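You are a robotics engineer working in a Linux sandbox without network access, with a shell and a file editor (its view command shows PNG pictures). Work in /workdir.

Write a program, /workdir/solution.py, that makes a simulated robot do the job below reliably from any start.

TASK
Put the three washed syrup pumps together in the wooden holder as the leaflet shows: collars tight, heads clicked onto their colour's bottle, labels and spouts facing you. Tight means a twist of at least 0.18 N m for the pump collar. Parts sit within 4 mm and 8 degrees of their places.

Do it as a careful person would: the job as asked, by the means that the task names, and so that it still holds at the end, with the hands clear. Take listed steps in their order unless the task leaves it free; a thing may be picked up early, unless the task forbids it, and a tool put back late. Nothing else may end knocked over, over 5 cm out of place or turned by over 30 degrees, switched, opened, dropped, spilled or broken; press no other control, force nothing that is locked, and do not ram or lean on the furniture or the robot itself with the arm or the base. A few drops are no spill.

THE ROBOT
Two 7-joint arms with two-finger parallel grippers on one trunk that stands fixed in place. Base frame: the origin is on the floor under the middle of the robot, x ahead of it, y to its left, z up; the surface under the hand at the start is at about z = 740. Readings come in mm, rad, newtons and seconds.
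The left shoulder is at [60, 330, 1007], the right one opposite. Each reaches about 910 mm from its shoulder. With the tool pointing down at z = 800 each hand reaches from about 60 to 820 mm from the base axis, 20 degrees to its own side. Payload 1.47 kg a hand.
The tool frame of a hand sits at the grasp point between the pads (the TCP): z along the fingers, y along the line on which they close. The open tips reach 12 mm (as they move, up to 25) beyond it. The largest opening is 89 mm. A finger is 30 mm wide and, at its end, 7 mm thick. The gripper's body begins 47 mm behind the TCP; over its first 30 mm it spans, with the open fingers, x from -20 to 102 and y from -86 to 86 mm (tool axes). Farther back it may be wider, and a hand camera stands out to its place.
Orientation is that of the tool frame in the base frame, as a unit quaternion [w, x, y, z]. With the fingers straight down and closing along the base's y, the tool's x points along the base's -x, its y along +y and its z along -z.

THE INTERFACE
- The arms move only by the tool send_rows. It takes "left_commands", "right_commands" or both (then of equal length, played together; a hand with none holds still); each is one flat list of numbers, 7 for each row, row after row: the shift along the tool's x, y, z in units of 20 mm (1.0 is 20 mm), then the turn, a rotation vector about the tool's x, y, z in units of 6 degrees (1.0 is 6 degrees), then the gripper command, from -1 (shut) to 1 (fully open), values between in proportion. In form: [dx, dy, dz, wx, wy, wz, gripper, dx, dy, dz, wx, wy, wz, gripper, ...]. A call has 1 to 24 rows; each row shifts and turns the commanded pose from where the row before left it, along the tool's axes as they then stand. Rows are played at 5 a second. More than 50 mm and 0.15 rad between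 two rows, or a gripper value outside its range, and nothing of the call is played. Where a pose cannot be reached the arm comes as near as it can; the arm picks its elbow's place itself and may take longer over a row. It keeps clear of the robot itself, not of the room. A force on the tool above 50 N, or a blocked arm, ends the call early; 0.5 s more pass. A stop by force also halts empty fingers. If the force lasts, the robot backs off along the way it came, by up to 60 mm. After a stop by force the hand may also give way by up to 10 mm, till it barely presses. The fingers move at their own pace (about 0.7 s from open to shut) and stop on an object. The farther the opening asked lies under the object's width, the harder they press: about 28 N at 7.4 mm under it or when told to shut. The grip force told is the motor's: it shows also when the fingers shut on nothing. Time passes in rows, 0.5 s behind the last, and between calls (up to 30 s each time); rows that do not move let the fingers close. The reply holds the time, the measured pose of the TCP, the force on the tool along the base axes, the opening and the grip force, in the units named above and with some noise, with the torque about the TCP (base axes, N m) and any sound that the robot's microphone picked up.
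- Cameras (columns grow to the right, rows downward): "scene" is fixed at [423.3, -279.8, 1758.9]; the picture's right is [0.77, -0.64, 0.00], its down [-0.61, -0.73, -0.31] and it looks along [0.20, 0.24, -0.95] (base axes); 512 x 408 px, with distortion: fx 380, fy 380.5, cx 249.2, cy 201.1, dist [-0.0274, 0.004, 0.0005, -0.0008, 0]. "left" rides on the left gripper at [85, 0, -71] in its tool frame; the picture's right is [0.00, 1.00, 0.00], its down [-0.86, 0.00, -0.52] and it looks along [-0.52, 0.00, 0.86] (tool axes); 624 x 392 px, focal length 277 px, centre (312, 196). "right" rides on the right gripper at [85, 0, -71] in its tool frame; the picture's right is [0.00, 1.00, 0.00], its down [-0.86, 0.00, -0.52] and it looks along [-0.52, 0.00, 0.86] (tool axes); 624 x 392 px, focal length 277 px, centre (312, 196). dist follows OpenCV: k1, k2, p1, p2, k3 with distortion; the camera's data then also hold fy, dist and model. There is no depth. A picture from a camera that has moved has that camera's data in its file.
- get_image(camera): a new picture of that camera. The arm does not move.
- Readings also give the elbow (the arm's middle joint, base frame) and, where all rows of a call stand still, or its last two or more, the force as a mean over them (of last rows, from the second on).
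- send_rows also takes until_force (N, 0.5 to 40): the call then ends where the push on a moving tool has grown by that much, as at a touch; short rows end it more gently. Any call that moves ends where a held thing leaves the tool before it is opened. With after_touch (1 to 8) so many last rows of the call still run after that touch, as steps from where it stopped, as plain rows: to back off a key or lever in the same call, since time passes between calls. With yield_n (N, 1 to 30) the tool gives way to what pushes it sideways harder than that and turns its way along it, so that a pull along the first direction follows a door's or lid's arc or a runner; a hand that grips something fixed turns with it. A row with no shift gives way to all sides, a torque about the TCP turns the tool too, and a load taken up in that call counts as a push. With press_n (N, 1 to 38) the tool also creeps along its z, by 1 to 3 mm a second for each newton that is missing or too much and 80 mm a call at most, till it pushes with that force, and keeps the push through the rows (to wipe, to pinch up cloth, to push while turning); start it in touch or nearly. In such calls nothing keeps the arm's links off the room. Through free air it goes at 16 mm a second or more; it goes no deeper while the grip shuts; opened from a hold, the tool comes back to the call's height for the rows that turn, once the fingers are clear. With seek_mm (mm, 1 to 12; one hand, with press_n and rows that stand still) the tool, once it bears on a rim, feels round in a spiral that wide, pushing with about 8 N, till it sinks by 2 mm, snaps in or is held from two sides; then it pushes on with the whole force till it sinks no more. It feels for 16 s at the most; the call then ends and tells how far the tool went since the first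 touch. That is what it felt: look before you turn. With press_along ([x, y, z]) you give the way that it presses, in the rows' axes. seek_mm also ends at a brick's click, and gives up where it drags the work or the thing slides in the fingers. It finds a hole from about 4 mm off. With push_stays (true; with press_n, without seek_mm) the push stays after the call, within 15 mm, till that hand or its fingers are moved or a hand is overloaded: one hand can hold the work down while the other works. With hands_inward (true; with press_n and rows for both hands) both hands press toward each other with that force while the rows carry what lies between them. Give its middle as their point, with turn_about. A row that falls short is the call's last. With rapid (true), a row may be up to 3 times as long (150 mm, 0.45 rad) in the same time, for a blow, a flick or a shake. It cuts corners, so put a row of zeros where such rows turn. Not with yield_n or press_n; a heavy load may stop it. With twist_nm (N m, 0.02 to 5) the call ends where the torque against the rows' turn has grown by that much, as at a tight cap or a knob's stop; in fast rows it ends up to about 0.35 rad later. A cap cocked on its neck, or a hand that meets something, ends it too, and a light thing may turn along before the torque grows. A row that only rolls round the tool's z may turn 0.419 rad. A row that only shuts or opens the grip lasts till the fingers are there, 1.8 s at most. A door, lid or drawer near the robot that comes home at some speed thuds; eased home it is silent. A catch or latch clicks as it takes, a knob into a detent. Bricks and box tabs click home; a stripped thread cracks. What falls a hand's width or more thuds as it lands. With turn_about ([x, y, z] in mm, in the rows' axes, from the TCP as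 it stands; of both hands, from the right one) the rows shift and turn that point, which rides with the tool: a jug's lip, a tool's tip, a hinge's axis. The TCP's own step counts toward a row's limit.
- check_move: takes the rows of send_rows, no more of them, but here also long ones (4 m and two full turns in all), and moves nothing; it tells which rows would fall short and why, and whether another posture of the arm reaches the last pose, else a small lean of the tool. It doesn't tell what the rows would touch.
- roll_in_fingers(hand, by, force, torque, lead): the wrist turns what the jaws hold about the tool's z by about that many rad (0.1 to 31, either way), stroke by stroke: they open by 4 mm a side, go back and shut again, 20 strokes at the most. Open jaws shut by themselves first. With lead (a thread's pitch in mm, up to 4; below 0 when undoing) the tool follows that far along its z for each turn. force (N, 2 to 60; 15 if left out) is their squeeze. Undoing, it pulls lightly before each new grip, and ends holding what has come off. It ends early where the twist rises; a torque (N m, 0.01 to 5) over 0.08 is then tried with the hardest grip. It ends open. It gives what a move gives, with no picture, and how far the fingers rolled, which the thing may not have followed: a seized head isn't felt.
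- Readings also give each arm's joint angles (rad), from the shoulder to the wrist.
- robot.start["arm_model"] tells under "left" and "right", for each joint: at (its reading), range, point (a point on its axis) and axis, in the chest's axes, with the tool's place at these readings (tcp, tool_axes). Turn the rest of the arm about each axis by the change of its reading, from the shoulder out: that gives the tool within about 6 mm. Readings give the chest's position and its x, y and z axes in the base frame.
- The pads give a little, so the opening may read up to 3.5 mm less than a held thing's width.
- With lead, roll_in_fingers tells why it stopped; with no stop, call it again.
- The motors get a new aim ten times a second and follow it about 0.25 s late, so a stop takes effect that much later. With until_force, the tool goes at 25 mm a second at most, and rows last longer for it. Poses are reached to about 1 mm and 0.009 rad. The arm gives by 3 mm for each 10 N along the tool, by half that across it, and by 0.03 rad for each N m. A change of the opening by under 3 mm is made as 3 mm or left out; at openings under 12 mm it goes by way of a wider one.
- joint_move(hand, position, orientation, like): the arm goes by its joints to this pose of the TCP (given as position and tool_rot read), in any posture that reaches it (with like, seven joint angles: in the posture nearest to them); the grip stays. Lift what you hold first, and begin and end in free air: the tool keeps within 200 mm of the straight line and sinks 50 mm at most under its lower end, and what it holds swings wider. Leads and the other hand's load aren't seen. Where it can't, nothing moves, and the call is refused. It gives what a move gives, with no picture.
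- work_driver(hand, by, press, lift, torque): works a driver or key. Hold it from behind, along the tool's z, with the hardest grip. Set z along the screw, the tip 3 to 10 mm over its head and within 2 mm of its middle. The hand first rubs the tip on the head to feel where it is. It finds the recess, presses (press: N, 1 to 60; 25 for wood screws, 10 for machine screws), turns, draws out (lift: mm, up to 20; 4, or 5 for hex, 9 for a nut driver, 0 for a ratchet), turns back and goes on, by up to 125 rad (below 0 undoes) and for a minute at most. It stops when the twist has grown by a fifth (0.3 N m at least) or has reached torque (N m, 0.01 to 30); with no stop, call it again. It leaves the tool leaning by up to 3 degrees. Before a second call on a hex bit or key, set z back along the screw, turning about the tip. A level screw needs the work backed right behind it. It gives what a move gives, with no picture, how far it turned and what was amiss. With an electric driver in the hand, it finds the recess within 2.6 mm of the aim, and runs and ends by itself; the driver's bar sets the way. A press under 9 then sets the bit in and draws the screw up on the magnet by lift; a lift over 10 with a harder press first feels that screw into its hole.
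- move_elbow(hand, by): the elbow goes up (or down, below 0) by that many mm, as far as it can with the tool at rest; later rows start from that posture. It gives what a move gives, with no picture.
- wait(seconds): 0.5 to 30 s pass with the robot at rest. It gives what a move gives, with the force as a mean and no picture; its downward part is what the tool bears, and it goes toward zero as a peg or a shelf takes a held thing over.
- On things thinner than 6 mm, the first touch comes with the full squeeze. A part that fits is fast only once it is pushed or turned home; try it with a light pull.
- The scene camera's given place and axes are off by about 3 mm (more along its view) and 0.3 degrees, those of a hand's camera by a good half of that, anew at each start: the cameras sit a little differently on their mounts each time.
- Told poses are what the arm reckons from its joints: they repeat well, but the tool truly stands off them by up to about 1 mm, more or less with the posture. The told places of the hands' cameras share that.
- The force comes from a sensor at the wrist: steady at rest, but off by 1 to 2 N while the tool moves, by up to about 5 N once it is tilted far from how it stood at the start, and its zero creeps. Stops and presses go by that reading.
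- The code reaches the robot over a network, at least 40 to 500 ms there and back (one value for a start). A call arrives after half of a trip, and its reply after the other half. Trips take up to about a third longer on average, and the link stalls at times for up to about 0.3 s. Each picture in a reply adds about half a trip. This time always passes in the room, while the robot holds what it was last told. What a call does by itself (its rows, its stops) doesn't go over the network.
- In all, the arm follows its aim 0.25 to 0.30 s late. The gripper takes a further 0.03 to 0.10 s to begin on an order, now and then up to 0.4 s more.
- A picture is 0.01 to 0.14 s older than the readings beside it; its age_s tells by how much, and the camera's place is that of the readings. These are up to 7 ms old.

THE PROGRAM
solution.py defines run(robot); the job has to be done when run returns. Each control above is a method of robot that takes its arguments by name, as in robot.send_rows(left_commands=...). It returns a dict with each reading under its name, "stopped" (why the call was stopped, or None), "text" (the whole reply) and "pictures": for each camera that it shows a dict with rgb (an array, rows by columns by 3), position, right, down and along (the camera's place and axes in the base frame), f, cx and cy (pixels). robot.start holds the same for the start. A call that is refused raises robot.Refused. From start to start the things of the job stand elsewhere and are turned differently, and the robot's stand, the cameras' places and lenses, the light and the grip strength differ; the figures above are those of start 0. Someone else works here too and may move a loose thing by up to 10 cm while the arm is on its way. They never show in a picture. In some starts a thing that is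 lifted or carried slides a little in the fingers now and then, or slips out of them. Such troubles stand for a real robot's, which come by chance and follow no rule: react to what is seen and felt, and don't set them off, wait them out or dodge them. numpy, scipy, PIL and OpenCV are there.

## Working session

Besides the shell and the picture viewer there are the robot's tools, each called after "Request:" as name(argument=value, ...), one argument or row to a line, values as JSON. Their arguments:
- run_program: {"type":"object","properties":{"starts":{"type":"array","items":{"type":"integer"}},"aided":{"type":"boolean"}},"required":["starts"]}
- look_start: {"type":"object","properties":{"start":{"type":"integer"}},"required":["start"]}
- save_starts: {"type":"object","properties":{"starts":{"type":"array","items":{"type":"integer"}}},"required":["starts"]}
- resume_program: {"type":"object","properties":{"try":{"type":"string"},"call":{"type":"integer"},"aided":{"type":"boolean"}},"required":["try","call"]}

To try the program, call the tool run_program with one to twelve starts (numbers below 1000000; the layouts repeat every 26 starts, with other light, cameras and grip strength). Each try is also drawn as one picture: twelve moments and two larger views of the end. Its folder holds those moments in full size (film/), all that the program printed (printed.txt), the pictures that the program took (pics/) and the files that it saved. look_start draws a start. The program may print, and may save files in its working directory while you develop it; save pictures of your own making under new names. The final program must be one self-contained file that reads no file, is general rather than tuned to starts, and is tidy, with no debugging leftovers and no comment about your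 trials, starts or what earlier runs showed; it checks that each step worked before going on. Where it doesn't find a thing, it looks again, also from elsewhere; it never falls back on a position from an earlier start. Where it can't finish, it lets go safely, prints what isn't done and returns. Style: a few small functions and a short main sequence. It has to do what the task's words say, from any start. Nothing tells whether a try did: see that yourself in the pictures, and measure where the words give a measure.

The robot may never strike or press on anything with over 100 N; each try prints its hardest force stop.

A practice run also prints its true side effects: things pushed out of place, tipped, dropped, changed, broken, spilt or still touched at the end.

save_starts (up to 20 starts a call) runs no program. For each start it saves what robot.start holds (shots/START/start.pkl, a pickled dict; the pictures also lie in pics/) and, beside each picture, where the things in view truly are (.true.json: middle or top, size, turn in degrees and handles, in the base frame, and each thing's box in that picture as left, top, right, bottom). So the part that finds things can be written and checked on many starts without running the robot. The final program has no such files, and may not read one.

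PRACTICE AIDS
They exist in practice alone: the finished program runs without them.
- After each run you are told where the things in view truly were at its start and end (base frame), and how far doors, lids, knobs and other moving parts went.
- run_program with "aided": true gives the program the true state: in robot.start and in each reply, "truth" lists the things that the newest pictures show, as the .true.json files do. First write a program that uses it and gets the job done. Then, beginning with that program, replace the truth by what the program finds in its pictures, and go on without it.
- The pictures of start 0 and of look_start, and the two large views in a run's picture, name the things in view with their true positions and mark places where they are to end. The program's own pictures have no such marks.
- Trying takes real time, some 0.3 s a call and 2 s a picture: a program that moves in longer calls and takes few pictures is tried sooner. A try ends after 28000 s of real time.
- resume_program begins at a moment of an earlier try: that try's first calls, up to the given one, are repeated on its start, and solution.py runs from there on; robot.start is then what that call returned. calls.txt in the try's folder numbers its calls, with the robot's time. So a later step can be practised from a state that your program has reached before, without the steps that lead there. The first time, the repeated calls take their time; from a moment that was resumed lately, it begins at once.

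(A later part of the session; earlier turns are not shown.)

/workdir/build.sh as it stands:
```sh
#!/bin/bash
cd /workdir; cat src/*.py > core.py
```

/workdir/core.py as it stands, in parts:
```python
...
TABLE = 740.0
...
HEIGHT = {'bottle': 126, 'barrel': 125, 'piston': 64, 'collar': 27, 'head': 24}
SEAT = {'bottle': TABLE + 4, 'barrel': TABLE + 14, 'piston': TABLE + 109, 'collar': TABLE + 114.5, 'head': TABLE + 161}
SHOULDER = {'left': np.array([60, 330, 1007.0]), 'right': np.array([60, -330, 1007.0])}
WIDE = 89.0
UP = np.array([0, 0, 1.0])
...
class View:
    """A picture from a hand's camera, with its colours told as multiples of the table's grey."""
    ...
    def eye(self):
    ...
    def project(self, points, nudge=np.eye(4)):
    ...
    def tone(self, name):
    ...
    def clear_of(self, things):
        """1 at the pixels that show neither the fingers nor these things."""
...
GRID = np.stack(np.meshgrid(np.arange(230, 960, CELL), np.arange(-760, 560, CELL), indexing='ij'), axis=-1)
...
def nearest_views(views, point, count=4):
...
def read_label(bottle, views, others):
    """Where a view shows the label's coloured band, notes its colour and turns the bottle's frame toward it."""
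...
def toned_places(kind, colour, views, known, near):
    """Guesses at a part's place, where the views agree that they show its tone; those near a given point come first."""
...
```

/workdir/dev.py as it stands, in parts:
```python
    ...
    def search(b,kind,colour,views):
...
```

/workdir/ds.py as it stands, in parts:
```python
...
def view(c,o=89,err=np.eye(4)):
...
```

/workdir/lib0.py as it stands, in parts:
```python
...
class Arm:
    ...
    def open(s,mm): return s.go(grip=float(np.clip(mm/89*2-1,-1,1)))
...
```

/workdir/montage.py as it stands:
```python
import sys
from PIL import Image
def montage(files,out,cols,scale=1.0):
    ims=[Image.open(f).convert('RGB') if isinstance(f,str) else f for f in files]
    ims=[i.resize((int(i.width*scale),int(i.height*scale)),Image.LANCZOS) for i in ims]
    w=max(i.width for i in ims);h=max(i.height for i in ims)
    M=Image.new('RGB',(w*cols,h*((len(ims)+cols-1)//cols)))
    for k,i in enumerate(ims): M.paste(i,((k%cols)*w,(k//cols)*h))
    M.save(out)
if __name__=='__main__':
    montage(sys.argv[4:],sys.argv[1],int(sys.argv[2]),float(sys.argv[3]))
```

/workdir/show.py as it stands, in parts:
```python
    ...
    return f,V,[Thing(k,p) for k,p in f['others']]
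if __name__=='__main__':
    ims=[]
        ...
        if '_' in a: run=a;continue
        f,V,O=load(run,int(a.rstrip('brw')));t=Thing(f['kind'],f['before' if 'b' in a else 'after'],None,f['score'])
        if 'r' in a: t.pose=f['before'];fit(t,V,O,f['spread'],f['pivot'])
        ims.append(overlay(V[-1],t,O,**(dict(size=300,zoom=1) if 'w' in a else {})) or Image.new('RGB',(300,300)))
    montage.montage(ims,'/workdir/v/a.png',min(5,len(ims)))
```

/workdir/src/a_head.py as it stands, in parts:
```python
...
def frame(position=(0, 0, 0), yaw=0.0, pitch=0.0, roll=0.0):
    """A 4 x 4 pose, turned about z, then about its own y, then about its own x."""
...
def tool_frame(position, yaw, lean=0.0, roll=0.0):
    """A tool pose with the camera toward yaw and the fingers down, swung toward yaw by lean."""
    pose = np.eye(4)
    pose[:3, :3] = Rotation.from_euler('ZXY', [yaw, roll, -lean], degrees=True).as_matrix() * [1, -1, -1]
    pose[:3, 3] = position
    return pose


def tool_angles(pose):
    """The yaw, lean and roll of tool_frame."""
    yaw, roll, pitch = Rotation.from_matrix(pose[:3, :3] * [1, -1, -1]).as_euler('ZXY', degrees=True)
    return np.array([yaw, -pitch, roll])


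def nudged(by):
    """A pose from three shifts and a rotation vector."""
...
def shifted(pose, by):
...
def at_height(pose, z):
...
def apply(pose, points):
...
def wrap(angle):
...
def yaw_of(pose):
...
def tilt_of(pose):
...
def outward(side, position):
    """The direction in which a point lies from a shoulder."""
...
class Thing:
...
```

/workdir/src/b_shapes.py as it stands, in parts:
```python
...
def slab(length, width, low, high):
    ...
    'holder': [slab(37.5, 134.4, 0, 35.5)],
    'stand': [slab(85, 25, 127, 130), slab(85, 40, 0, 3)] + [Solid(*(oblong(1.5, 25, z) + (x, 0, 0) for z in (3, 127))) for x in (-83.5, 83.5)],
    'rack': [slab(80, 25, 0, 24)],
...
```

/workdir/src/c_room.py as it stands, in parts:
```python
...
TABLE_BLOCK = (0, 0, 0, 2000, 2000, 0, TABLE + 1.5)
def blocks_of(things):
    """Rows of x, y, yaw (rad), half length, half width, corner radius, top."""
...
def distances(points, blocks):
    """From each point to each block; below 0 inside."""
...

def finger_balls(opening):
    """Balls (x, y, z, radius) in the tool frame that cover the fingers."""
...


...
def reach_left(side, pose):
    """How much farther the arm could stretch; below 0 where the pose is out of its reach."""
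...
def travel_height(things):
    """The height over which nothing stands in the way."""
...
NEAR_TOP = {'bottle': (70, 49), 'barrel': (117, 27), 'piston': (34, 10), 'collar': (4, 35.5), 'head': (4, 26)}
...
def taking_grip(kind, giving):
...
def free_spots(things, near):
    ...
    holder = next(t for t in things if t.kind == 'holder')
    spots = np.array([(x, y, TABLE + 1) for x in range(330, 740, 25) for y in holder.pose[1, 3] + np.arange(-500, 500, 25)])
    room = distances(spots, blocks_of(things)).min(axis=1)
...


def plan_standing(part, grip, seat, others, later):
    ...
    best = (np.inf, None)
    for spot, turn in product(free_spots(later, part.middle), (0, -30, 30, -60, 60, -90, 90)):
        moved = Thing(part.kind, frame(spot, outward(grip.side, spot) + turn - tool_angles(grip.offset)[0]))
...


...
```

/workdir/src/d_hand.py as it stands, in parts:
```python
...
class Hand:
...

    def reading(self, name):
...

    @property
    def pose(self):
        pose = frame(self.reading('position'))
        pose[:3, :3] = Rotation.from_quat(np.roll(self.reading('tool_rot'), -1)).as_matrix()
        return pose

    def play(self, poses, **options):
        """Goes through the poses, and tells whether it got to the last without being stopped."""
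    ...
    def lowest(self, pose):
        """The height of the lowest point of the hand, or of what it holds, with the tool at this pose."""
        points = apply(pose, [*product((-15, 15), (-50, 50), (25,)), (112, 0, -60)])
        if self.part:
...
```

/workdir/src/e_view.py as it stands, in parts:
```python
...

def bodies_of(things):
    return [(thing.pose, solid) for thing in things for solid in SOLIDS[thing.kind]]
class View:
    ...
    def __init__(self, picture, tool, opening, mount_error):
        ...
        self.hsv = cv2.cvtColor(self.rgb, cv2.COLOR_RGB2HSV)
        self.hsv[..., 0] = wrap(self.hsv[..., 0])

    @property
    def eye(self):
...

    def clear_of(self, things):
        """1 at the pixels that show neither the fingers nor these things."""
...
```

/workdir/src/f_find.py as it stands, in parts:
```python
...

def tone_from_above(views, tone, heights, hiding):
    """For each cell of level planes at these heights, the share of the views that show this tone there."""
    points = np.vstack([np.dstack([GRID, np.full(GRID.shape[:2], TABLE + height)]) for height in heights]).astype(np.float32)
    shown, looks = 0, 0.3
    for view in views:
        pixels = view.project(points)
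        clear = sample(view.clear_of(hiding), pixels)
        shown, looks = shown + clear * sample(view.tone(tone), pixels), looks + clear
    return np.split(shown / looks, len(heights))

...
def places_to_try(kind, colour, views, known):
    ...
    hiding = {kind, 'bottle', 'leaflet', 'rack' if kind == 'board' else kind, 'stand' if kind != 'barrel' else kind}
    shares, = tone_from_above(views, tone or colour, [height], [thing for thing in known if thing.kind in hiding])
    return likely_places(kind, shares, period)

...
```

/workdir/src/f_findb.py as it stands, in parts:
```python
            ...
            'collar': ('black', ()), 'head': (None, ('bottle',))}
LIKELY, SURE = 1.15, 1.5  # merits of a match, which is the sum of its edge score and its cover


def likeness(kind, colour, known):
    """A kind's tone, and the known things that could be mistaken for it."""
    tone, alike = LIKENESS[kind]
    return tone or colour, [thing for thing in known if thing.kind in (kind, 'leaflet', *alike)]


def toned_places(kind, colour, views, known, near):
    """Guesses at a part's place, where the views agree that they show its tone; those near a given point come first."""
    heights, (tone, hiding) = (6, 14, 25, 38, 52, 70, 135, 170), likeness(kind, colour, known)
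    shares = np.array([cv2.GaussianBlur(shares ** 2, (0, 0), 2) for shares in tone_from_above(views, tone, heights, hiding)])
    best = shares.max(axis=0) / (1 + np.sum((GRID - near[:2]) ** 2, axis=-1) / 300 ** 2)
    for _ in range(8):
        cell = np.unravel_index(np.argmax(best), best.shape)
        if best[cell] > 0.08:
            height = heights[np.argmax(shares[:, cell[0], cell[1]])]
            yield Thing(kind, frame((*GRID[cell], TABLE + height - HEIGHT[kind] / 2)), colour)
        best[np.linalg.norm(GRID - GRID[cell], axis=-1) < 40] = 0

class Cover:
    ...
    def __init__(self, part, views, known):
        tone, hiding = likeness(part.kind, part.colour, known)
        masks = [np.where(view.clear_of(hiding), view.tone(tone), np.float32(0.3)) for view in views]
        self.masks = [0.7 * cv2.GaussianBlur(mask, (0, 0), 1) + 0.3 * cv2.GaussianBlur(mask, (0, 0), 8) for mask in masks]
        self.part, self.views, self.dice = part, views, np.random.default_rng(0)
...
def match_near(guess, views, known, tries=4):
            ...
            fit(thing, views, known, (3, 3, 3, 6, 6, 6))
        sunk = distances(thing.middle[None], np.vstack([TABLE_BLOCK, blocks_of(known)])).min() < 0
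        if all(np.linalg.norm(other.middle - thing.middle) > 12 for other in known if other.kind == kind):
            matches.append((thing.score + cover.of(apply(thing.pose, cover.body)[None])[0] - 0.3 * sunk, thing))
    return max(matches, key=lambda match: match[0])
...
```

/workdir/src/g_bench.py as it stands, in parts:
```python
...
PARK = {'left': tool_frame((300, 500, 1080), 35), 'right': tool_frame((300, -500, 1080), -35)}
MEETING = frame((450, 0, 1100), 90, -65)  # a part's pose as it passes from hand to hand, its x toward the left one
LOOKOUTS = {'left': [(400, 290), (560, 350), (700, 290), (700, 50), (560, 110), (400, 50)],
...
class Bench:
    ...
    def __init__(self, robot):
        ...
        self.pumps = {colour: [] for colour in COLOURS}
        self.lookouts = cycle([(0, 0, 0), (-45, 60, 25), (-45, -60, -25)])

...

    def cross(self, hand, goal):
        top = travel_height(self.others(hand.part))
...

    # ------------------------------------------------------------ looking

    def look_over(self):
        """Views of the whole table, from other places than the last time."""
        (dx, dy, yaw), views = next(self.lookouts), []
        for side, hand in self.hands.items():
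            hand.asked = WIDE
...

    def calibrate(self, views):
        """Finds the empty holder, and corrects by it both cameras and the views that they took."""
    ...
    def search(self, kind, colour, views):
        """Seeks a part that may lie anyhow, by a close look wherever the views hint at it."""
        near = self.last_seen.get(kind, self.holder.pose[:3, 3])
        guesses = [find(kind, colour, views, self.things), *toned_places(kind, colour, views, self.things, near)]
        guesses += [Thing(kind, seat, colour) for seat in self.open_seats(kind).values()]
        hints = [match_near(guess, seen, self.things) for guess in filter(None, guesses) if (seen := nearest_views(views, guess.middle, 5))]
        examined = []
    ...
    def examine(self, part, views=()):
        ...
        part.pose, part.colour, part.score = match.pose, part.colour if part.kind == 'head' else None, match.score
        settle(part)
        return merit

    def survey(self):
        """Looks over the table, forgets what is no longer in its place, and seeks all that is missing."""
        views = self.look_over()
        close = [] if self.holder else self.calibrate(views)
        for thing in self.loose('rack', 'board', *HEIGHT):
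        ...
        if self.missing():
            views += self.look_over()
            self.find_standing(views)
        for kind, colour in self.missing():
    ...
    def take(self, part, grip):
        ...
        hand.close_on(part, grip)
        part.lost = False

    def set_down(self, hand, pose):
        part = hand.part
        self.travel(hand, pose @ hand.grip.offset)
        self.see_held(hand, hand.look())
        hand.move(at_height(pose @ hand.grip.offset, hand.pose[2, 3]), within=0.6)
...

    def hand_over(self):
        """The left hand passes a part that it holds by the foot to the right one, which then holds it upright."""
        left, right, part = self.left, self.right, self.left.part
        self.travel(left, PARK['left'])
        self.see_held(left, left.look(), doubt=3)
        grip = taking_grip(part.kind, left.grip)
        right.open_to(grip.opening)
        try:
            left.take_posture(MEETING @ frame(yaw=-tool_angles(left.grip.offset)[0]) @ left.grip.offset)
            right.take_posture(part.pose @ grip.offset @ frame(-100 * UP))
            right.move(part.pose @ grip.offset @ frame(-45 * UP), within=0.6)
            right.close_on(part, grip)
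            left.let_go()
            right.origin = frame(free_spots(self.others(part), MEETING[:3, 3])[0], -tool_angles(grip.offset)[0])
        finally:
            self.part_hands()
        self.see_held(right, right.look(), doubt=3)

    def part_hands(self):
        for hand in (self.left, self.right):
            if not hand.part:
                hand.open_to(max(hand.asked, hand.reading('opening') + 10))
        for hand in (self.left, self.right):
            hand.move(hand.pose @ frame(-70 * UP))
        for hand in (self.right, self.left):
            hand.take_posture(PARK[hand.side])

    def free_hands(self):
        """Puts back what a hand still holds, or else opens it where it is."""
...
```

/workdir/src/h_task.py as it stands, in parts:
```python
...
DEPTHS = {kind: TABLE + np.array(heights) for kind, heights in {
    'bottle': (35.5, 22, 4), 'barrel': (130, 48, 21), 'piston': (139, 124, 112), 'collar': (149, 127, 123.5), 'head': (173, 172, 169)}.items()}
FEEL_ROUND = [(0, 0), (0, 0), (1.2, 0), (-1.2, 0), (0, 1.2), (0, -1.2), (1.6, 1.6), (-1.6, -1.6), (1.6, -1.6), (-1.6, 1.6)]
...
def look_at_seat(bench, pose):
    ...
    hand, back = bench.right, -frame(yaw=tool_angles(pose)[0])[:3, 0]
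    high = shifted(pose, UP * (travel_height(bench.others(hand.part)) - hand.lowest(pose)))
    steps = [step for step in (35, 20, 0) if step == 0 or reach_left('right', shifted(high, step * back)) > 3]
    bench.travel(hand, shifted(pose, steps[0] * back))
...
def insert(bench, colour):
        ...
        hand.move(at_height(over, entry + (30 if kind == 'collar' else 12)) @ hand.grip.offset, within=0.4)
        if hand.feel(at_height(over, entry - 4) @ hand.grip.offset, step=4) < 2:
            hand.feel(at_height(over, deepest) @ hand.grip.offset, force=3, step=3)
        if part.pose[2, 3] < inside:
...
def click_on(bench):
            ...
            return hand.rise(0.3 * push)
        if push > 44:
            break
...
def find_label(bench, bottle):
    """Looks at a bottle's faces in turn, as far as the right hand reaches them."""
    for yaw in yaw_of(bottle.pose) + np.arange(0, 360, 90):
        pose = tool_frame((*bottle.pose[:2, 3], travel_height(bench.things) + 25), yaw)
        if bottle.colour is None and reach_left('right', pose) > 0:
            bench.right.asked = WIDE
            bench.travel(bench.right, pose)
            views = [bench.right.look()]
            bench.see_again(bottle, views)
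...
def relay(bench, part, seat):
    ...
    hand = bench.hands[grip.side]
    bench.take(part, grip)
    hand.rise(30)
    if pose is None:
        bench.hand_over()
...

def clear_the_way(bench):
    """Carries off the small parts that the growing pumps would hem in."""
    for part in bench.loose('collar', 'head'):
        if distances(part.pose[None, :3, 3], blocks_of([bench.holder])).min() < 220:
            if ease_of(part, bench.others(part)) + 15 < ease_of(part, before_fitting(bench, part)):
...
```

```bash
cd /workdir && cp -r src src_v25 && cat exp_meet.py | head -40 && python - <<'EOF'
import re
def sub(path,old,new,count=1):
    s=open(path).read();assert old in s,(path,old);open(path,'w').write(s.replace(old,new,count))
sub('src/a_head.py','''    """A tool pose with the camera toward yaw and the fingers down, swung toward yaw by lean."""
    pose = np.eye(4)
    pose[:3, :3] = Rotation.from_euler('ZXY', [yaw, roll, -lean], degrees=True).as_matrix() * [1, -1, -1]
    pose[:3, 3] = position
    return pose


def tool_angles(pose):
    """The yaw, lean and roll of tool_frame."""
    yaw, roll, pitch = Rotation.from_matrix(pose[:3, :3] * [1, -1, -1]).as_euler('ZXY', degrees=True)
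    return np.array([yaw, -pitch, roll])
''','''    """A tool pose with the camera toward yaw and the fingers down, swung toward yaw by lean and to its left by roll."""
    return frame(position, yaw) @ nudged((0, 0, 0, roll, -lean, 0)) * [1, -1, -1, 1]


def tool_angles(pose):
    """The yaw, lean and roll of tool_frame."""
    turn = Rotation.from_matrix(pose[:3, :3] * [1, -1, -1])
    yaw = wrap(2 * np.degrees(np.arctan2(*turn.as_quat()[2:])))
    roll, pitch, _ = (Rotation.from_euler('z', -yaw, degrees=True) * turn).as_rotvec(degrees=True)
    return np.array([yaw, -pitch, roll])


def heading(tool):
    """The yaw of a tool pose without roll, even one whose fingers point up."""
    return np.degrees(np.arctan2(tool[0, 1], -tool[1, 1]))
''')
EOF
./build.sh; python -c "
from core import *
for a in [(30,50,0),(-170,-90,0),(100,0,90),(10,20,30),(170,-135,0)]:
    p=tool_frame((1,2,3),*a);print(a,tool_angles(p).round(2),round(heading(p),1),p[:3,2].round(2),p[3])
"; grep -n "tool_angles" src/*.py | cut -c1-170
```

```text
import sys,numpy as np
sys.path.insert(0,'/workdir')
import core
from core import *
np.set_printoptions(precision=2,suppress=True,linewidth=200)
def slerp(a,b,step=20):
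    d=np.linalg.inv(a)@b;rv=Rotation.from_matrix(d[:3,:3]).as_rotvec(degrees=True);n=int(np.linalg.norm(d[:3,3])/step)+1
    return [a@nudged(np.append(d[:3,3],rv)*k/n) for k in range(1,n+1)]
def run(robot):
    b=Bench(robot);L,R=b.hands['left'],b.right
    def jm(h,p,tag):
        try: h.take_posture(p);print(tag,h.side,np.array(h.reading('joint angles')),'miss',np.linalg.norm(h.pose[:3,3]-p[:3,3]).round(1),'elbow',h.reading('elbow'),h.reply['stopped'],'t',h.reply['clock']);return True
        except robot.Refused as e: print(tag,h.side,'REFUSED',str(e)[:200])
    def go(h,p,tag):
        h.play(slerp(h.pose,p)+[p]);print('   ',tag,h.side,np.array(h.reading('joint angles')),'miss',np.linalg.norm(h.pose[:3,3]-p[:3,3]).round(1),[l[:200] for l in h.reply['text'].split('\n') if 'short' in l or 'stopp' in l or 'itself' in l],np.array(h.reading('wrist_force')))
    for h in (L,R): jm(h,PARK[h.side],'park')
    for phi,bb,yawB,width in ((90,60,90,17.4),(180,70,90,17.4),(180,70,-90,35.5),(110,60,180,35.5)):
        # part frame: x toward A
        part=frame((450,0,1100),90,-bb)
        a=tool_frame((0,0,0),0,-phi);over=np.interp(phi,[90,135,180],[8,0,-15]);a=shifted(a,np.array((-over,0,9.5))-apply(a,(-15,0,tip_reach(width))))
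        B=part@grip_offset(np.array((0,0,13.5)),yawB,0,26);A=part@a
        L.asked=width;R.asked=46;L.open_to(width);R.open_to(46)
        tag=f'phi{phi} b{bb} yaw{yawB}'
        if jm(L,A,tag) and jm(R,B@frame((0,0,-100)),tag):
            go(R,B@frame((0,0,-40)),'near');go(R,B,'in');R.look();robot.get_image(camera='scene')
            go(L,A@frame((0,0,-90)),'back')
        jm(R,PARK['right'],'park');jm(L,PARK['left'],'park')
(30, 50, 0) [30. 50.  0.] 30.0 [ 0.66  0.38 -0.64] [ 0. -0. -0.  1.]
(-170, -90, 0) [-170.  -90.   -0.] -170.0 [ 0.98  0.17 -0.  ] [ 0. -0. -0.  1.]
(100, 0, 90) [100.  -0.  90.] 100.0 [-0.98 -0.17 -0.  ] [ 0. -0. -0.  1.]
(10, 20, 30) [10. 20. 30.] 15.8 [ 0.24  0.54 -0.81] [ 0. -0. -0.  1.]
(170, -135, 0) [ 170. -135.   -0.] 170.0 [ 0.7  -0.12  0.71] [ 0. -0. -0.  1.]
src/a_head.py:52:def tool_angles(pose):
src/c_room.py:179:        yaw, lean, roll = tool_angles(pose)
src/c_room.py:228:    yaw, (depth, width) = tool_angles(giving.offset)[0], NEAR_TOP[kind]
src/c_room.py:247:        moved = Thing(part.kind, frame(spot, outward(grip.side, spot) + turn - tool_angles(grip.offset)[0]))
src/c_room.py:261:        moved = Thing(part.kind, frame(yaw=turn - tool_angles(flat @ grip.offset)[0]) @ flat)
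src/d_hand.py:9:        yaw, lean, roll = tool_angles(pose)
src/g_bench.py:171:        part, level = hand.part, frame(apply(hand.pose, (0, 0, 12)), tool_angles(hand.pose)[0])
src/g_bench.py:220:            left.take_posture(MEETING @ frame(yaw=-tool_angles(left.grip.offset)[0]) @ left.grip.offset)
src/g_bench.py:225:            right.origin = frame(free_spots(self.others(part), MEETING[:3, 3])[0], -tool_angles(grip.offset)[0])
src/h_task.py:19:    hand, back = bench.right, -frame(yaw=tool_angles(pose)[0])[:3, 0]
src/h_task.py:58:    hand.move(tool_frame((*axis, TABLE + 152), tool_angles(hand.pose)[0]), within=0.4)
```

```bash
cd /workdir && python - <<'EOF'
def sub(path,old,new,count=1):
    s=open(path).read();assert old in s,(path,old);open(path,'w').write(s.replace(old,new,count))
sub('src/b_shapes.py',"[slab(85, 25, 127, 130), slab(85, 40, 0, 3)] +","[slab(85, 25, 127, 130)] +")
sub('src/c_room.py',"yaw, (depth, width) = tool_angles(giving.offset)[0], NEAR_TOP[kind]","yaw, (depth, width) = heading(giving.offset), NEAR_TOP[kind]")
sub('src/c_room.py',"np.arange(-500, 500, 25)","np.arange(-400, 425, 25)")
sub('src/c_room.py',"product(free_spots(later, part.middle), (0,","product(free_spots(later, (part.middle + seat[:3, 3]) / 2), (0,")
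sub('src/d_hand.py',"points = apply(pose, [*product((-15, 15), (-50, 50), (25,)), (112, 0, -60)])",
 "points = apply(pose, [*product((-15, 15), (-50, 50), (25,)), *product((-90, 90), (-90, 90), (-250,)), (112, 0, -60)])")
sub('src/d_hand.py',"    def play(self, poses",'''    @property
    def wound_up(self):
        return abs(self.reading('joint angles')[4]) > 2.2

    def play(self, poses''')
sub('src/g_bench.py',"MEETING = frame((450, 0, 1100), 90, -65)  # a part's pose as it passes from hand to hand, its x toward the left one","MEETING = np.array([430, 0, TABLE])  # over this place a part passes from hand to hand")
s=open('src/g_bench.py').read()
a=s.index("    def cross(self");b=s.index("    # ------------------------------------------------------------ looking")
s=s[:a]+'''    def lifted(self, hand, pose):
        """The pose, raised as far as is needed to pass over everything."""
        top = travel_height([thing for thing in self.things if thing not in (self.left.part, self.right.part)])
        return shifted(pose, UP * max(0, top - hand.lowest(pose)))

    def cross(self, hand, goal):
        start, end = self.lifted(hand, hand.pose), self.lifted(hand, goal)
        hub = SHOULDER[hand.side] + 400 * frame(yaw=outward(hand.side, start[:3, 3] / 2 + end[:3, 3] / 2))[:3, 0]
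        direct = min(reach_left(hand.side, pose) for pose in line(hand.side, start, end)) >= -1
        ways = [start] + [shifted(pose, (hub - pose[:3, 3]) * [1, 1, 0]) for pose in (start, end) if not direct] + [end]
        try:
            hand.move(start, *(self.lifted(hand, pose) for a, b in zip(ways, ways[1:]) for pose in line(hand.side, a, b)))
            if not hand.wound_up:
                return
        except Short:
            pass
        hand.play(line(hand.side, hand.pose, shifted(hand.pose, 70 * UP)))
        hand.take_posture(shifted(end, 70 * UP + (hub - end[:3, 3]) * [0.2, 0.2, 0]))
        hand.move(end)

'''+s[b:]
a=s.index("    def hand_over(self");b=s.index("    def free_hands")
s=s[:a]+'''    def hand_over(self):
        """The left hand passes a part that it holds by the foot to the right one, which then holds it upright."""
        left, right, part = self.left, self.right, self.left.part
        grip = taking_grip(part.kind, left.grip)
        meeting = frame(MEETING, 90, tilt_of(left.grip.offset) / 2 - 90) @ frame(yaw=-heading(left.grip.offset))
        meeting = self.lifted(right, meeting @ grip.offset) @ np.linalg.inv(grip.offset)
        self.travel(left, meeting @ left.grip.offset)
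        self.see_held(left, left.look(), doubt=3)
        try:
            right.asked = grip.opening
            self.cross(right, part.pose @ grip.offset @ frame(-100 * UP))
            right.move(part.pose @ grip.offset @ frame(-45 * UP), within=0.6)
            right.close_on(part, grip)
            right.origin = frame(free_spots(self.others(part), MEETING)[0], -heading(grip.offset))
            left.let_go()
        finally:
            self.part_hands()
        self.travel(right, tool_frame(MEETING, tool_angles(right.pose)[0]))
        self.see_held(right, right.look(), doubt=3)

    def part_hands(self):
        for hand in self.hands.values():
            if not hand.part:
                hand.open_to(max(hand.asked, hand.reading('opening') + 10))
                hand.move(hand.pose @ frame(-90 * UP))

'''+s[b:]
s=s.replace('''        part.lost = False

    def set_down''','''        part.lost = False
        hand.rise(30)
        for stand in self.loose('stand') if tilt_of(part.pose) > 50 else []:
            hand.move(shifted(hand.pose, way_out(stand, part, hand.pose)))

    def set_down''') if 0 else s
s=s.replace('''    def set_down(self''','''    def lift(self, hand):
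        """Lifts a gripped part, and draws it out from under the barrels' stand if it lies there."""
        hand.rise(30)
        for stand in self.loose('stand') if tilt_of(hand.part.pose) > 50 else []:
            x, y, z = apply(np.linalg.inv(stand.pose), [hand.pose[:3, 3], *hand.part.corners]).T
            if (np.abs(x) < 90).any() and z[1:].max() < 130 and (by := 35 - np.min(y * np.sign(y[0]))) > 0:
                hand.move(shifted(hand.pose, by * np.sign(y[0]) * stand.pose[:3, 1]))

    def set_down(self''')
s=s.replace('''        settle(part)
        return merit
''','''        settle(part)
        if part.kind == 'bottle':
            read_label(part, views, others)
        return merit
''')
s=s.replace("hints = [match_near(guess, seen, self.things) for guess in filter(None, guesses) if","hints = [match_near(guess, seen, self.things) for guess in filter(None, guesses) if")
open('src/g_bench.py','w').write(s)
sub('src/h_task.py',"'head': (173, 172, 169)}","'head': (173, 170.5, 166)}")
sub('src/h_task.py','''step=4) < 2:
            hand.feel(at_height(over, deepest) @ hand.grip.offset, force=3, step=3)''','''step=4) < 2 or kind == 'head':
            hand.feel(at_height(over, deepest) @ hand.grip.offset, force=7 if kind == 'head' else 3, step=3)''')
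sub('src/h_task.py',"        if push > 44:","        if push > 44 or hand.part.pose[2, 3] < SEAT['head'] - 5:")
sub('src/h_task.py','''    bench.take(part, grip)
    hand.rise(30)
''','''    bench.take(part, grip)
    bench.lift(hand)
''')
sub('src/h_task.py','''    for yaw in yaw_of(bottle.pose) + np.arange(0, 360, 90):
        pose = tool_frame((*bottle.pose[:2, 3], travel_height(bench.things) + 25), yaw)
        if bottle.colour is None and reach_left('right', pose) > 0:
            bench.right.asked = WIDE
            bench.travel(bench.right, pose)
''','''    for yaw in yaw_of(bottle.pose) + np.arange(0, 360, 90):
        poses = [tool_frame((*bottle.pose[:2, 3], travel_height(bench.things) + 25), yaw + turn) for turn in (0, -20, 20)]
        if bottle.colour is None and (poses := [pose for pose in poses if reach_left('right', pose) > 0]):
            bench.right.asked = WIDE
            bench.travel(bench.right, poses[0])
''')
sub('src/h_task.py',"    high = shifted(pose, UP * (travel_height(bench.others(hand.part)) - hand.lowest(pose)))\n","    high = bench.lifted(hand, at_height(pose, TABLE))\n")
sub('src/f_findb.py','''    for _ in range(8):
        cell = np.unravel_index(np.argmax(best), best.shape)
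        if best[cell] > 0.08:
            height = heights[np.argmax(shares[:, cell[0], cell[1]])]
            yield Thing(kind, frame((*GRID[cell], TABLE + height - HEIGHT[kind] / 2)), colour)
''','''    for _ in range(12):
        cell = np.unravel_index(np.argmax(best), best.shape)
        middle = np.array([*GRID[cell], TABLE + heights[np.argmax(shares[:, cell[0], cell[1]])]])
        if best[cell] > 0.08 and room_at(middle[None], known) < 70:
            yield Thing(kind, frame(middle - UP * HEIGHT[kind] / 2), colour)
''')
sub('src/f_findb.py','''        sunk = distances(thing.middle[None], np.vstack([TABLE_BLOCK, blocks_of(known)])).min() < 0
''','''        unlikely = room_at(thing.middle[None], known) < 0 or room_at(thing.corners, known) > 10  # sunk or afloat
''')
sub('src/f_findb.py',"- 0.3 * sunk","- 0.3 * unlikely")
sub('src/c_room.py','''def finger_balls(''','''def room_at(points, things):
    """The least distance of the points from the table and the things."""
    return distances(points, np.vstack([TABLE_BLOCK, blocks_of(things)])).min()


def finger_balls(''')
EOF
./build.sh; cat ds.py geo.py | head -60; ls runs/025_start323/ | grep -v '^fit' | tr '\n' ' '; ls runs/025_start323/pics | head -5
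```

```text
import glob,json,numpy as np
import geo
def pics(run,cams=('left','right')):
    out=[]
    for f in sorted(glob.glob(f'/workdir/runs/{run}/pics/*.png')):
        n,cam=f.split('/')[-1][:-4].split('_')
        if cam in cams and n!='000':
            c=geo.load(f);c['cam']=cam;c['n']=int(n);out.append(c)
    return out
RUNS=[r.split('/')[-1] for r in sorted(glob.glob('/workdir/runs/01[34]_*'))]
import core
M=np.eye(4);M[:3]=np.array([[0,1,0],[-.8555,0,-.5178],[-.5178,0,.8555],[84.6,0,-70.6]]).T
def view(c,o=89,err=np.eye(4)):
    cam=np.eye(4);cam[:3]=np.column_stack([c[n] for n in('right','down','along','position')])
    v=core.View(c,cam@np.linalg.inv(M),o,err);v.pic=c;return v
import cv2
from PIL import Image
def overlay(v,t,others=(),size=None,zoom=4,gain=1.3):
    P,_,_=core.visible_edges(t,v,core.bodies_of(others))
    if len(P)==0: return None
    uv=v.project(P);c=(uv.min(0)+uv.max(0))/2;h=(size or np.ptp(uv,axis=0).max()*1.25+10)/2
    z=zoom if size else 300/(2*h)
    A=np.array([[z,0,-(c[0]-h)*z],[0,z,-(c[1]-h)*z]]);n=int(round(2*h*z))
    im=cv2.warpAffine(np.clip(v.rgb,0,None)**0.7*110*gain,A,(n,n),flags=cv2.INTER_CUBIC);im=np.clip(im,0,255).astype(np.uint8)
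    for p in uv: cv2.circle(im,tuple(np.int32(np.round((A@[*p,1])*8))),7,(0,255,255),-1,cv2.LINE_AA,3)
    cv2.putText(im,f'{t.kind} {t.score:.2f}',(3,12),0,0.45,(255,0,255),1)
    return Image.fromarray(im)
import numpy as np,cv2,pickle,json
def project(c,P):
    P=np.asarray(P,float)-np.array(c['position'])
    z=P@np.array(c['along']);x=P@np.array(c['right'])/z;y=P@np.array(c['down'])/z
    if c.get('dist') is not None:
        k1,k2,p1,p2,k3=c['dist'];r=x*x+y*y;g=1+k1*r+k2*r*r+k3*r**3
        x,y=x*g+2*p1*x*y+p2*(r+2*x*x),y*g+p1*(r+2*y*y)+2*p2*x*y
    return np.stack([c['cx']+c['f']*x,c['cy']+c.get('fy',c['f'])*y],-1)
def warp(c,P):
    uv=project(c,P).astype(np.float32)-0.5
    return cv2.remap(np.ascontiguousarray(c['rgb']),uv[...,0],uv[...,1],cv2.INTER_CUBIC)
def top(c,z,x0,x1,y0,y1,res=1):
    X,Y=np.meshgrid(np.arange(x1,x0,-res),np.arange(y1,y0,-res),indexing='ij')
    return warp(c,np.stack([X,Y,np.full_like(X,z)],-1))
def load(path):
    from PIL import Image
    c=json.load(open(path[:-4]+'.json'));c['rgb']=np.array(Image.open(path).convert('RGB'));return c
calls.txt film film.png log.txt pics printed.txt search101.pkl search1067.pkl search1165.pkl search1267.pkl search1365.pkl search441.pkl search453.pkl search633.pkl search865.pkl search969.pkl solution.py state1014.pkl state1112.pkl state113.pkl state1215.pkl state1312.pkl state2.pkl state282.pkl state308.pkl state331.pkl state35.pkl state354.pkl state389.pkl state466.pkl state49.pkl state524.pkl state549.pkl state581.pkl state658.pkl state761.pkl state783.pkl state802.pkl state813.pkl state917.pkl 000_left.json
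000_left.png
000_right.json
000_right.png
000_scene.json
```

```bash
cd /workdir && export OMP_NUM_THREADS=1 OPENBLAS_NUM_THREADS=1; python - <<'EOF'
s=open('show.py').read()
a=s.index('def load');b=s.index("if __name__")
s=s[:a]+'''import json,functools
@functools.cache
def index(d):
    files=sorted(glob.glob(f'{d}/pics/*.png'),key=lambda x:int(x.split('/')[-1].split('_')[0]))
    return [(f,json.load(open(f[:-4]+'.json'))) for f in files if 'scene' not in f]
def views_of(d,rows):
    V=[];I=index(d);calls=[l.split() for l in open(f'{d}/calls.txt') if l[0].isdigit()];last=int(open(f'{d}/log.txt').read().strip().split('\\n[')[-1].split()[0])
    for n,side,cam,tool,op in rows:
        guess=len(I)-1-sum('get_image' in l for l in calls[len(calls)-last+n:]);want=apply(tool,(84.6,0,-70.6))
        k=min(range(len(I)),key=lambda k:np.linalg.norm(np.array(I[k][1]['position'])-want)+50*np.linalg.norm(np.array(I[k][1]['right'])-tool[:3,1])+0.5*abs(k-guess))
        v=View(geo.load(I[k][0]),tool,op,np.eye(4));v.camera=cam;V.append(v)
    return V
def rundir(run): return sorted(glob.glob(f'/workdir/runs/{run}*'))[-1] if '/' not in run else run
def load(run,k):
    d=rundir(run);f=pickle.load(open(f'{d}/fit{k:03d}.pkl','rb'))
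    return f,views_of(d,f['views']),[Thing(k,p) for k,p in f['others']]
'''+s[b:]
s=s.replace("ims.append(overlay(V[-1],t,O,**(dict(size=300,zoom=1) if 'w' in a else {})) or Image.new('RGB',(300,300)))","for v in (V[-4:] if 'a' in a else V[-1:]): ims.append(overlay(v,t,O,**(dict(size=300,zoom=1) if 'w' in a else {})) or Image.new('RGB',(300,300)))").replace("a.rstrip('brw')","a.rstrip('brwa')").replace("min(5,len(ims))","min(4,len(ims))")
open('show.py','w').write(s)
open('t_search.py','w').write('''"""t_search.py RUN N: replays the hints of a search."""
from show import *
import time
np.set_printoptions(precision=0,suppress=True)
d=rundir(sys.argv[1]);kind,colour,things,last,rows=pickle.load(open(f'{d}/search{sys.argv[2]}.pkl','rb'));V=views_of(d,rows);t0=time.time()
near=last.get(kind,things[0].pose[:3,3]);out=[]
for g in toned_places(kind,colour,V,things,near):
    if seen:=nearest_views(V,g.middle,5):
        m,t=match_near(g,seen,things);print(g.middle,'->',t.middle,f'merit {m:.2f} edge {t.score:.2f} tilt {tilt_of(t.pose):.0f}');out.append((m,t,seen))
print(time.time()-t0)
m,t,seen=max(out,key=lambda o:o[0])
montage.montage([overlay(v,t,things) or Image.new('RGB',(300,300)) for v in seen[:4]],'/workdir/v/a.png',4)
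''')
EOF
python t_search.py 025_start323 865
```

```text
[ 776. -314.  765.] -> [ 765. -328.  807.] merit 0.78 edge 0.42 tilt 160
[ 686. -306.  754.] -> [ 693. -318.  801.] merit 0.76 edge 0.39 tilt 155
[ 596. -400.  746.] -> [ 598. -399.  745.] merit 0.79 edge 0.37 tilt 168
[ 230. -594.  810.] -> [ 211. -614.  793.] merit 0.88 edge 0.49 tilt 127
[ 706. -430.  778.] -> [ 708. -422.  800.] merit 0.62 edge 0.27 tilt 165
11.078825950622559
```

View /workdir/v/a.png

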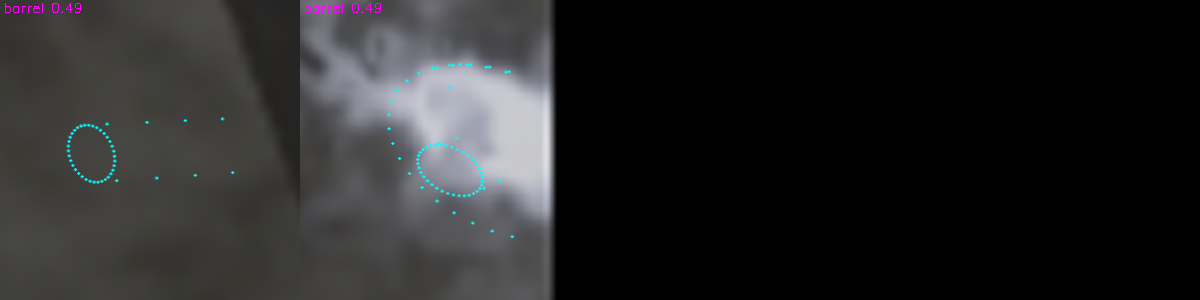

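```bash
cd /workdir && export OMP_NUM_THREADS=1 OPENBLAS_NUM_THREADS=1; cat > t_tmp.py <<'EOF'
from show import *
d=rundir('025_start323');kind,colour,things,last,rows=pickle.load(open(f'{d}/search865.pkl','rb'));V=views_of(d,rows)
P=np.array([730,-310,755.]);seen=nearest_views(V,P,8);ims=[]
for v in seen:
    c=v.project(P[None])[0];h=60
    A=np.array([[2.5,0,-(c[0]-h)*2.5],[0,2.5,-(c[1]-h)*2.5]])
    im=np.clip(cv2.warpAffine(np.clip(v.rgb,0,None)**0.7*140,A,(300,300),flags=cv2.INTER_CUBIC),0,255).astype(np.uint8)
    m=cv2.warpAffine(v.tone('white')*v.clear_of([t for t in things if t.kind in('stand','barrel','rack')]),A,(300,300))>0.5
    im[m]=im[m]*[1,0.7,1]
    ims.append(Image.fromarray(im))
montage.montage(ims,'/workdir/v/a.png',4)
EOF
python t_tmp.py
```

```text
(no output)
```

View /workdir/v/a.png

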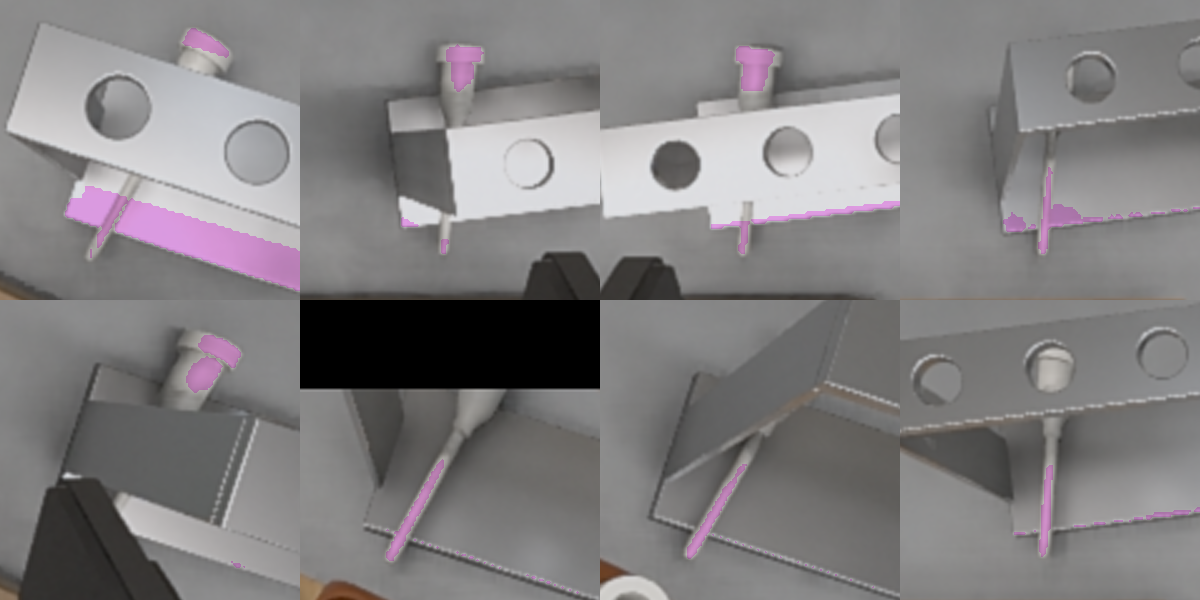

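```bash
cd /workdir && export OMP_NUM_THREADS=1 OPENBLAS_NUM_THREADS=1; cat > t_tmp.py <<'EOF'
from show import *
d=rundir('025_start323');kind,colour,things,last,rows=pickle.load(open(f'{d}/search865.pkl','rb'));V=views_of(d,rows);I=index(d)
P=np.array([730,-310,755.]);seen=nearest_views(V,P,8);ims=[]
for v in seen[:4]:
    want=apply(v.tool,(84.6,0,-70.6))
    ks=[k for k in range(len(I)) if np.linalg.norm(np.array(I[k][1]['position'])-want)<4]
    r=View(geo.load(I[ks[0]][0]),v.tool,89,np.eye(4));me=[k for k in ks if np.abs(View(geo.load(I[k][0]),v.tool,89,np.eye(4)).rgb-v.rgb).max()<1e-3][0]
    r.camera=r.camera@np.linalg.inv(View(geo.load(I[me][0]),v.tool,89,np.eye(4)).camera)@v.camera
    print(ks,me,(np.linalg.inv(r.camera)@v.camera)[:3,3].round(2),Rotation.from_matrix((np.linalg.inv(r.camera)@v.camera)[:3,:3]).as_rotvec(degrees=True).round(2))
    q=np.array([(x,y,745.) for x in(500,800) for y in(-500,-100)]);H=cv2.getPerspectiveTransform(np.float32(r.project(q)),np.float32(v.project(q)))
    old=cv2.warpPerspective(r.rgb,H,(624,392))
    D=np.log((v.rgb.mean(2)+.05)/(old.mean(2)+.05));D-=cv2.medianBlur(np.uint8(np.clip(D*200+128,0,255)),41)/200-0.64
    ims.append(Image.fromarray(np.uint8(np.clip(128+D*400,0,255))).convert('RGB'))
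montage.montage(ims,'/workdir/v/a.png',2)
EOF
python t_tmp.py
```

```text
[185, 259, 325, 375, 437] 259 [-0.26  0.09 -0.  ] [-0.14 -0.08  0.07]
[248] 248 [0. 0. 0.] [-0.  0. -0.]
[247] 247 [0. 0. 0.] [-0.  0.  0.]
[249] 249 [0. 0. 0.] [0. 0. 0.]
```

View /workdir/v/a.png

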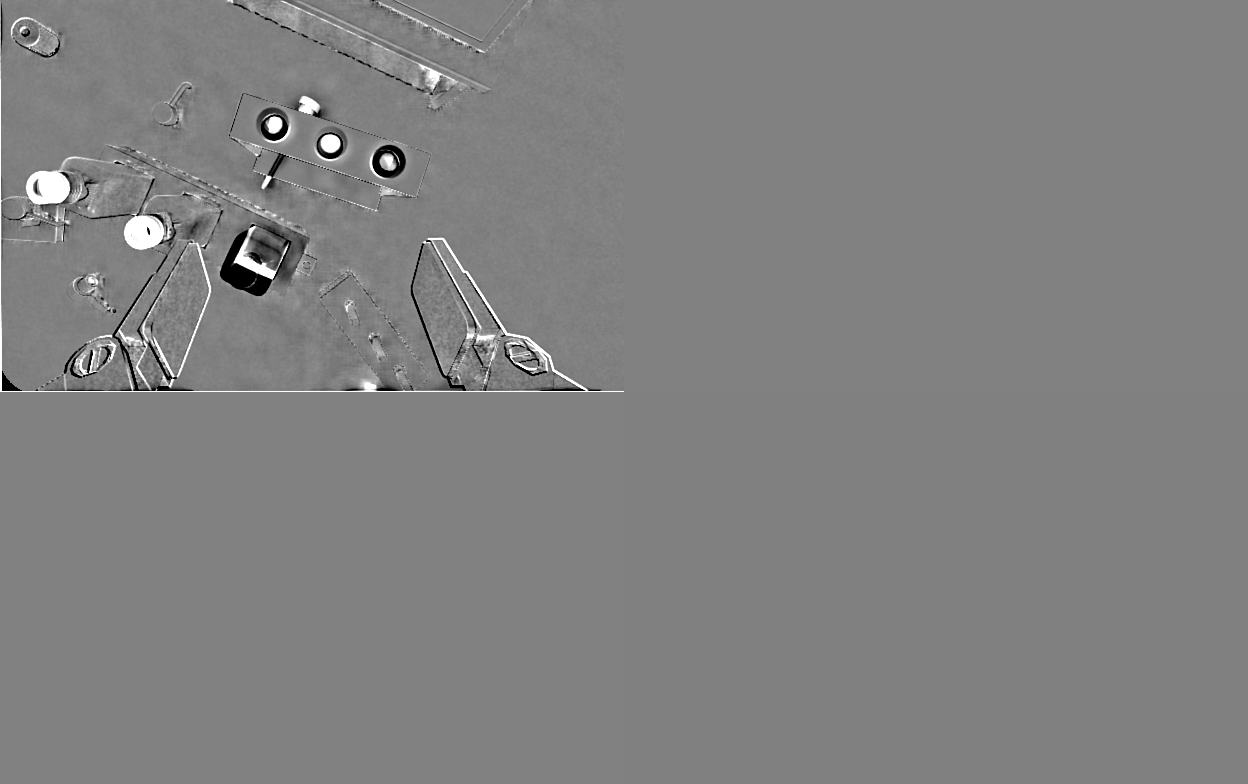

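```bash
cd /workdir && python - <<'EOF'
def sub(path,old,new,count=1):
    s=open(path).read();assert old in s,(path,old);open(path,'w').write(s.replace(old,new,count))
sub('src/e_view.py','''        self.hsv[..., 0] = wrap(self.hsv[..., 0])
''','''        self.hsv[..., 0] = wrap(self.hsv[..., 0])
        self.changes = None
''')
sub('src/e_view.py','''    def clear_of(self, things):''','''    def compare(self, earlier, gone):
        """Notes where the picture differs from an earlier one from the same place, other than by the things that are gone."""
        marks = np.array([(self.eye[0] + x, self.eye[1] + y, TABLE) for x, y in product((-150, 150), repeat=2)])
        warp = cv2.getPerspectiveTransform(np.float32(earlier.project(marks)), np.float32(self.project(marks)))
        new, old = (np.log(view.rgb.mean(axis=2) + 0.05) for view in (self, earlier))
        old = cv2.warpPerspective(old, warp, old.shape[::-1], borderMode=cv2.BORDER_REPLICATE)
        old += cv2.GaussianBlur(np.clip(new - old, -0.06, 0.06), (0, 0), 15)
        beyond = np.maximum(new - cv2.dilate(old, np.ones((3, 3))), cv2.erode(old, np.ones((3, 3))) - new)
        changes = cv2.morphologyEx(np.clip(beyond / 0.05 - 0.3, 0, 1), cv2.MORPH_CLOSE, np.ones((3, 3)))
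        self.changes = np.where(self.clear_of(gone), changes, np.float32(UNSEEN))

    def clear_of(self, things):''')
sub('src/e_view.py','''def bodies_of(''','''UNSEEN = 0.3  # how far a hidden pixel counts as showing what is sought


def bodies_of(''')
s=open('src/e_view.py').read().replace("}\n\n\nUNSEEN","}\nUNSEEN");open('src/e_view.py','w').write(s)
sub('src/f_find.py','''def tone_from_above(views, tone, heights, hiding):
    """For each cell of level planes at these heights, the share of the views that show this tone there."""''','''def from_above(views, masks, heights):
    """For each cell of level planes at these heights, the share of the views that show a sign there.

    Each view has two masks: where it shows the sign, and where it is clear of what could be mistaken for that.
    """''')
sub('src/f_find.py','''    for view in views:
        pixels = view.project(points)
        clear = sample(view.clear_of(hiding), pixels)
        shown, looks = shown + clear * sample(view.tone(tone), pixels), looks + clear
''','''    for view, (sign, clear) in zip(views, masks):
        pixels = view.project(points)
        shown, looks = shown + sample(sign * clear, pixels), looks + sample(clear, pixels)
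''')
sub('src/f_find.py','''    shares, = tone_from_above(views, tone or colour, [height], [thing for thing in known if thing.kind in hiding])
    return likely_places(kind, shares, period)''','''    masks = [(view.tone(tone or colour), view.clear_of(thing for thing in known if thing.kind in hiding)) for view in views]
    return likely_places(kind, from_above(views, masks, [height])[0], period)''')
sub('src/f_findb.py','''LIKELY, SURE = 1.15, 1.5  # merits of a match, which is the sum of its edge score and its cover


def likeness(kind, colour, known):
    """A kind's tone, and the known things that could be mistaken for it."""
    tone, alike = LIKENESS[kind]
    return tone or colour, [thing for thing in known if thing.kind in (kind, 'leaflet', *alike)]
''','''LIKELY, SURE = 0.38, 0.52  # merits of a match, which is its edge score times the root of its cover


def signs(kind, colour, view, known):
    """Where a view shows signs of such a part, and where it is clear of the things that could be mistaken for it."""
    tone, alike = LIKENESS[kind]
    if kind in TOP_HEAVY and view.changes is not None:
        return view.changes, view.clear_of(thing for thing in known if thing.kind in ('stand', 'leaflet', *HEIGHT))
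    return view.tone(tone or colour), view.clear_of(thing for thing in known if thing.kind in (kind, 'leaflet', *alike))
''')
sub('src/f_findb.py','''    heights, (tone, hiding) = (6, 14, 25, 38, 52, 70, 135, 170), likeness(kind, colour, known)
    shares = np.array([cv2.GaussianBlur(shares ** 2, (0, 0), 2) for shares in tone_from_above(views, tone, heights, hiding)])''','''    heights, masks = (6, 14, 25, 38, 52, 70, 135, 170), [signs(kind, colour, view, known) for view in views]
    shares = np.array([cv2.GaussianBlur(shares ** 2, (0, 0), 2) for shares in from_above(views, masks, heights)])''')
sub('src/f_findb.py','''        tone, hiding = likeness(part.kind, part.colour, known)
        masks = [np.where(view.clear_of(hiding), view.tone(tone), np.float32(0.3)) for view in views]
''','''        masks = [signs(part.kind, part.colour, view, known) for view in views]
        masks = [np.where(clear, sign, np.float32(UNSEEN)) for sign, clear in masks]
''')
sub('src/f_findb.py','''        unlikely = room_at(thing.middle[None], known) < 0 or room_at(thing.corners, known) > 10  # sunk or afloat
''','''        sunk = room_at(thing.middle[None], [other for other in known if other.kind != 'stand']) < 0
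        unlikely = sunk or room_at(thing.corners, known) > 10
''')
sub('src/f_findb.py',"thing.score + cover.of(apply(thing.pose, cover.body)[None])[0] - 0.3 * unlikely","thing.score * cover.of(apply(thing.pose, cover.body)[None])[0] ** 0.5 - 0.12 * unlikely")
sub('src/g_bench.py',"self.lookouts = cycle([(0, 0, 0), (-45, 60, 25), (-45, -60, -25)])","self.shifts, self.earlier = cycle([(-45, 60, 25), (-45, -60, -25)]), []")
sub('src/g_bench.py','''    def look_over(self):
        """Views of the whole table, from other places than the last time."""
        (dx, dy, yaw), views = next(self.lookouts), []
''','''    def look_over(self, dx=0, dy=0, yaw=0):
        """Views of the whole table."""
        views = []
''')
sub('src/g_bench.py','''    def calibrate(''','''    def remember(self):
        """Keeps views of the table as it is, against which a thin part that falls will stand out."""
        thin = [Thing(part.kind, part.pose) for part in self.loose(*TOP_HEAVY)]
        self.earlier = [(view, thin) for view in self.look_over()]

    def calibrate(''')
sub('src/g_bench.py',"            views += self.look_over()\n","            views += self.look_over(*next(self.shifts))\n")
sub('src/g_bench.py','''        close = [] if self.holder''','''        for view, earlier in zip(views, self.earlier):
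            view.compare(*earlier)
        close = [] if self.holder''')
sub('src/g_bench.py','''        near = self.last_seen.get(kind, self.holder.pose[:3, 3])
''','''        near = self.last_seen.get(kind, self.holder.pose[:3, 3])
''')
sub('src/h_task.py','''            clear_the_way(bench)
''','''            clear_the_way(bench)
        if kind == 'barrel' and not bench.earlier:
            bench.remember()
''')
EOF
sed -n '/def search/,/def examine/p;/def survey/,/def confirm/p' src/g_bench.py
```

```text
    def search(self, kind, colour, views):
        """Seeks a part that may lie anyhow, by a close look wherever the views hint at it."""
        near = self.last_seen.get(kind, self.holder.pose[:3, 3])
        guesses = [find(kind, colour, views, self.things), *toned_places(kind, colour, views, self.things, near)]
        guesses += [Thing(kind, seat, colour) for seat in self.open_seats(kind).values()]
        hints = [match_near(guess, seen, self.things) for guess in filter(None, guesses) if (seen := nearest_views(views, guess.middle, 5))]
        examined = []
        for _, hint in sorted(hints, key=lambda hint: -hint[0]):
            if len(examined) < 4 and all(np.linalg.norm(hint.middle - other.middle) > 25 and merit < SURE for merit, other in examined):
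                examined.append((self.examine(hint, nearest_views(views, hint.middle, 2)), hint))
        merit, part = max(examined, key=lambda match: match[0], default=(0, None))
        if merit > LIKELY:
            self.things.append(part)

    def examine(self, part, views=()):
    def survey(self):
        """Looks over the table, forgets what is no longer in its place, and seeks all that is missing."""
        views = self.look_over()
        for view, earlier in zip(views, self.earlier):
            view.compare(*earlier)
        close = [] if self.holder else self.calibrate(views)
        for thing in self.loose('rack', 'board', *HEIGHT):
            if thing.lost or not self.confirm(thing, nearest_views(views, thing.middle)):
                self.things.remove(thing)
                self.last_seen.update({thing.kind: thing.middle} if thing.kind in HEIGHT else {})
        self.find_standing(views)
        if self.missing():
            views += self.look_over(*next(self.shifts))
            self.find_standing(views)
        for kind, colour in self.missing():
            if kind in HEIGHT:
                self.search(kind, colour, views)
        for bottle in self.loose('bottle'):
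            read_label(bottle, views + close, self.others(bottle))

    def confirm(self, thing, views, spread=None):
```

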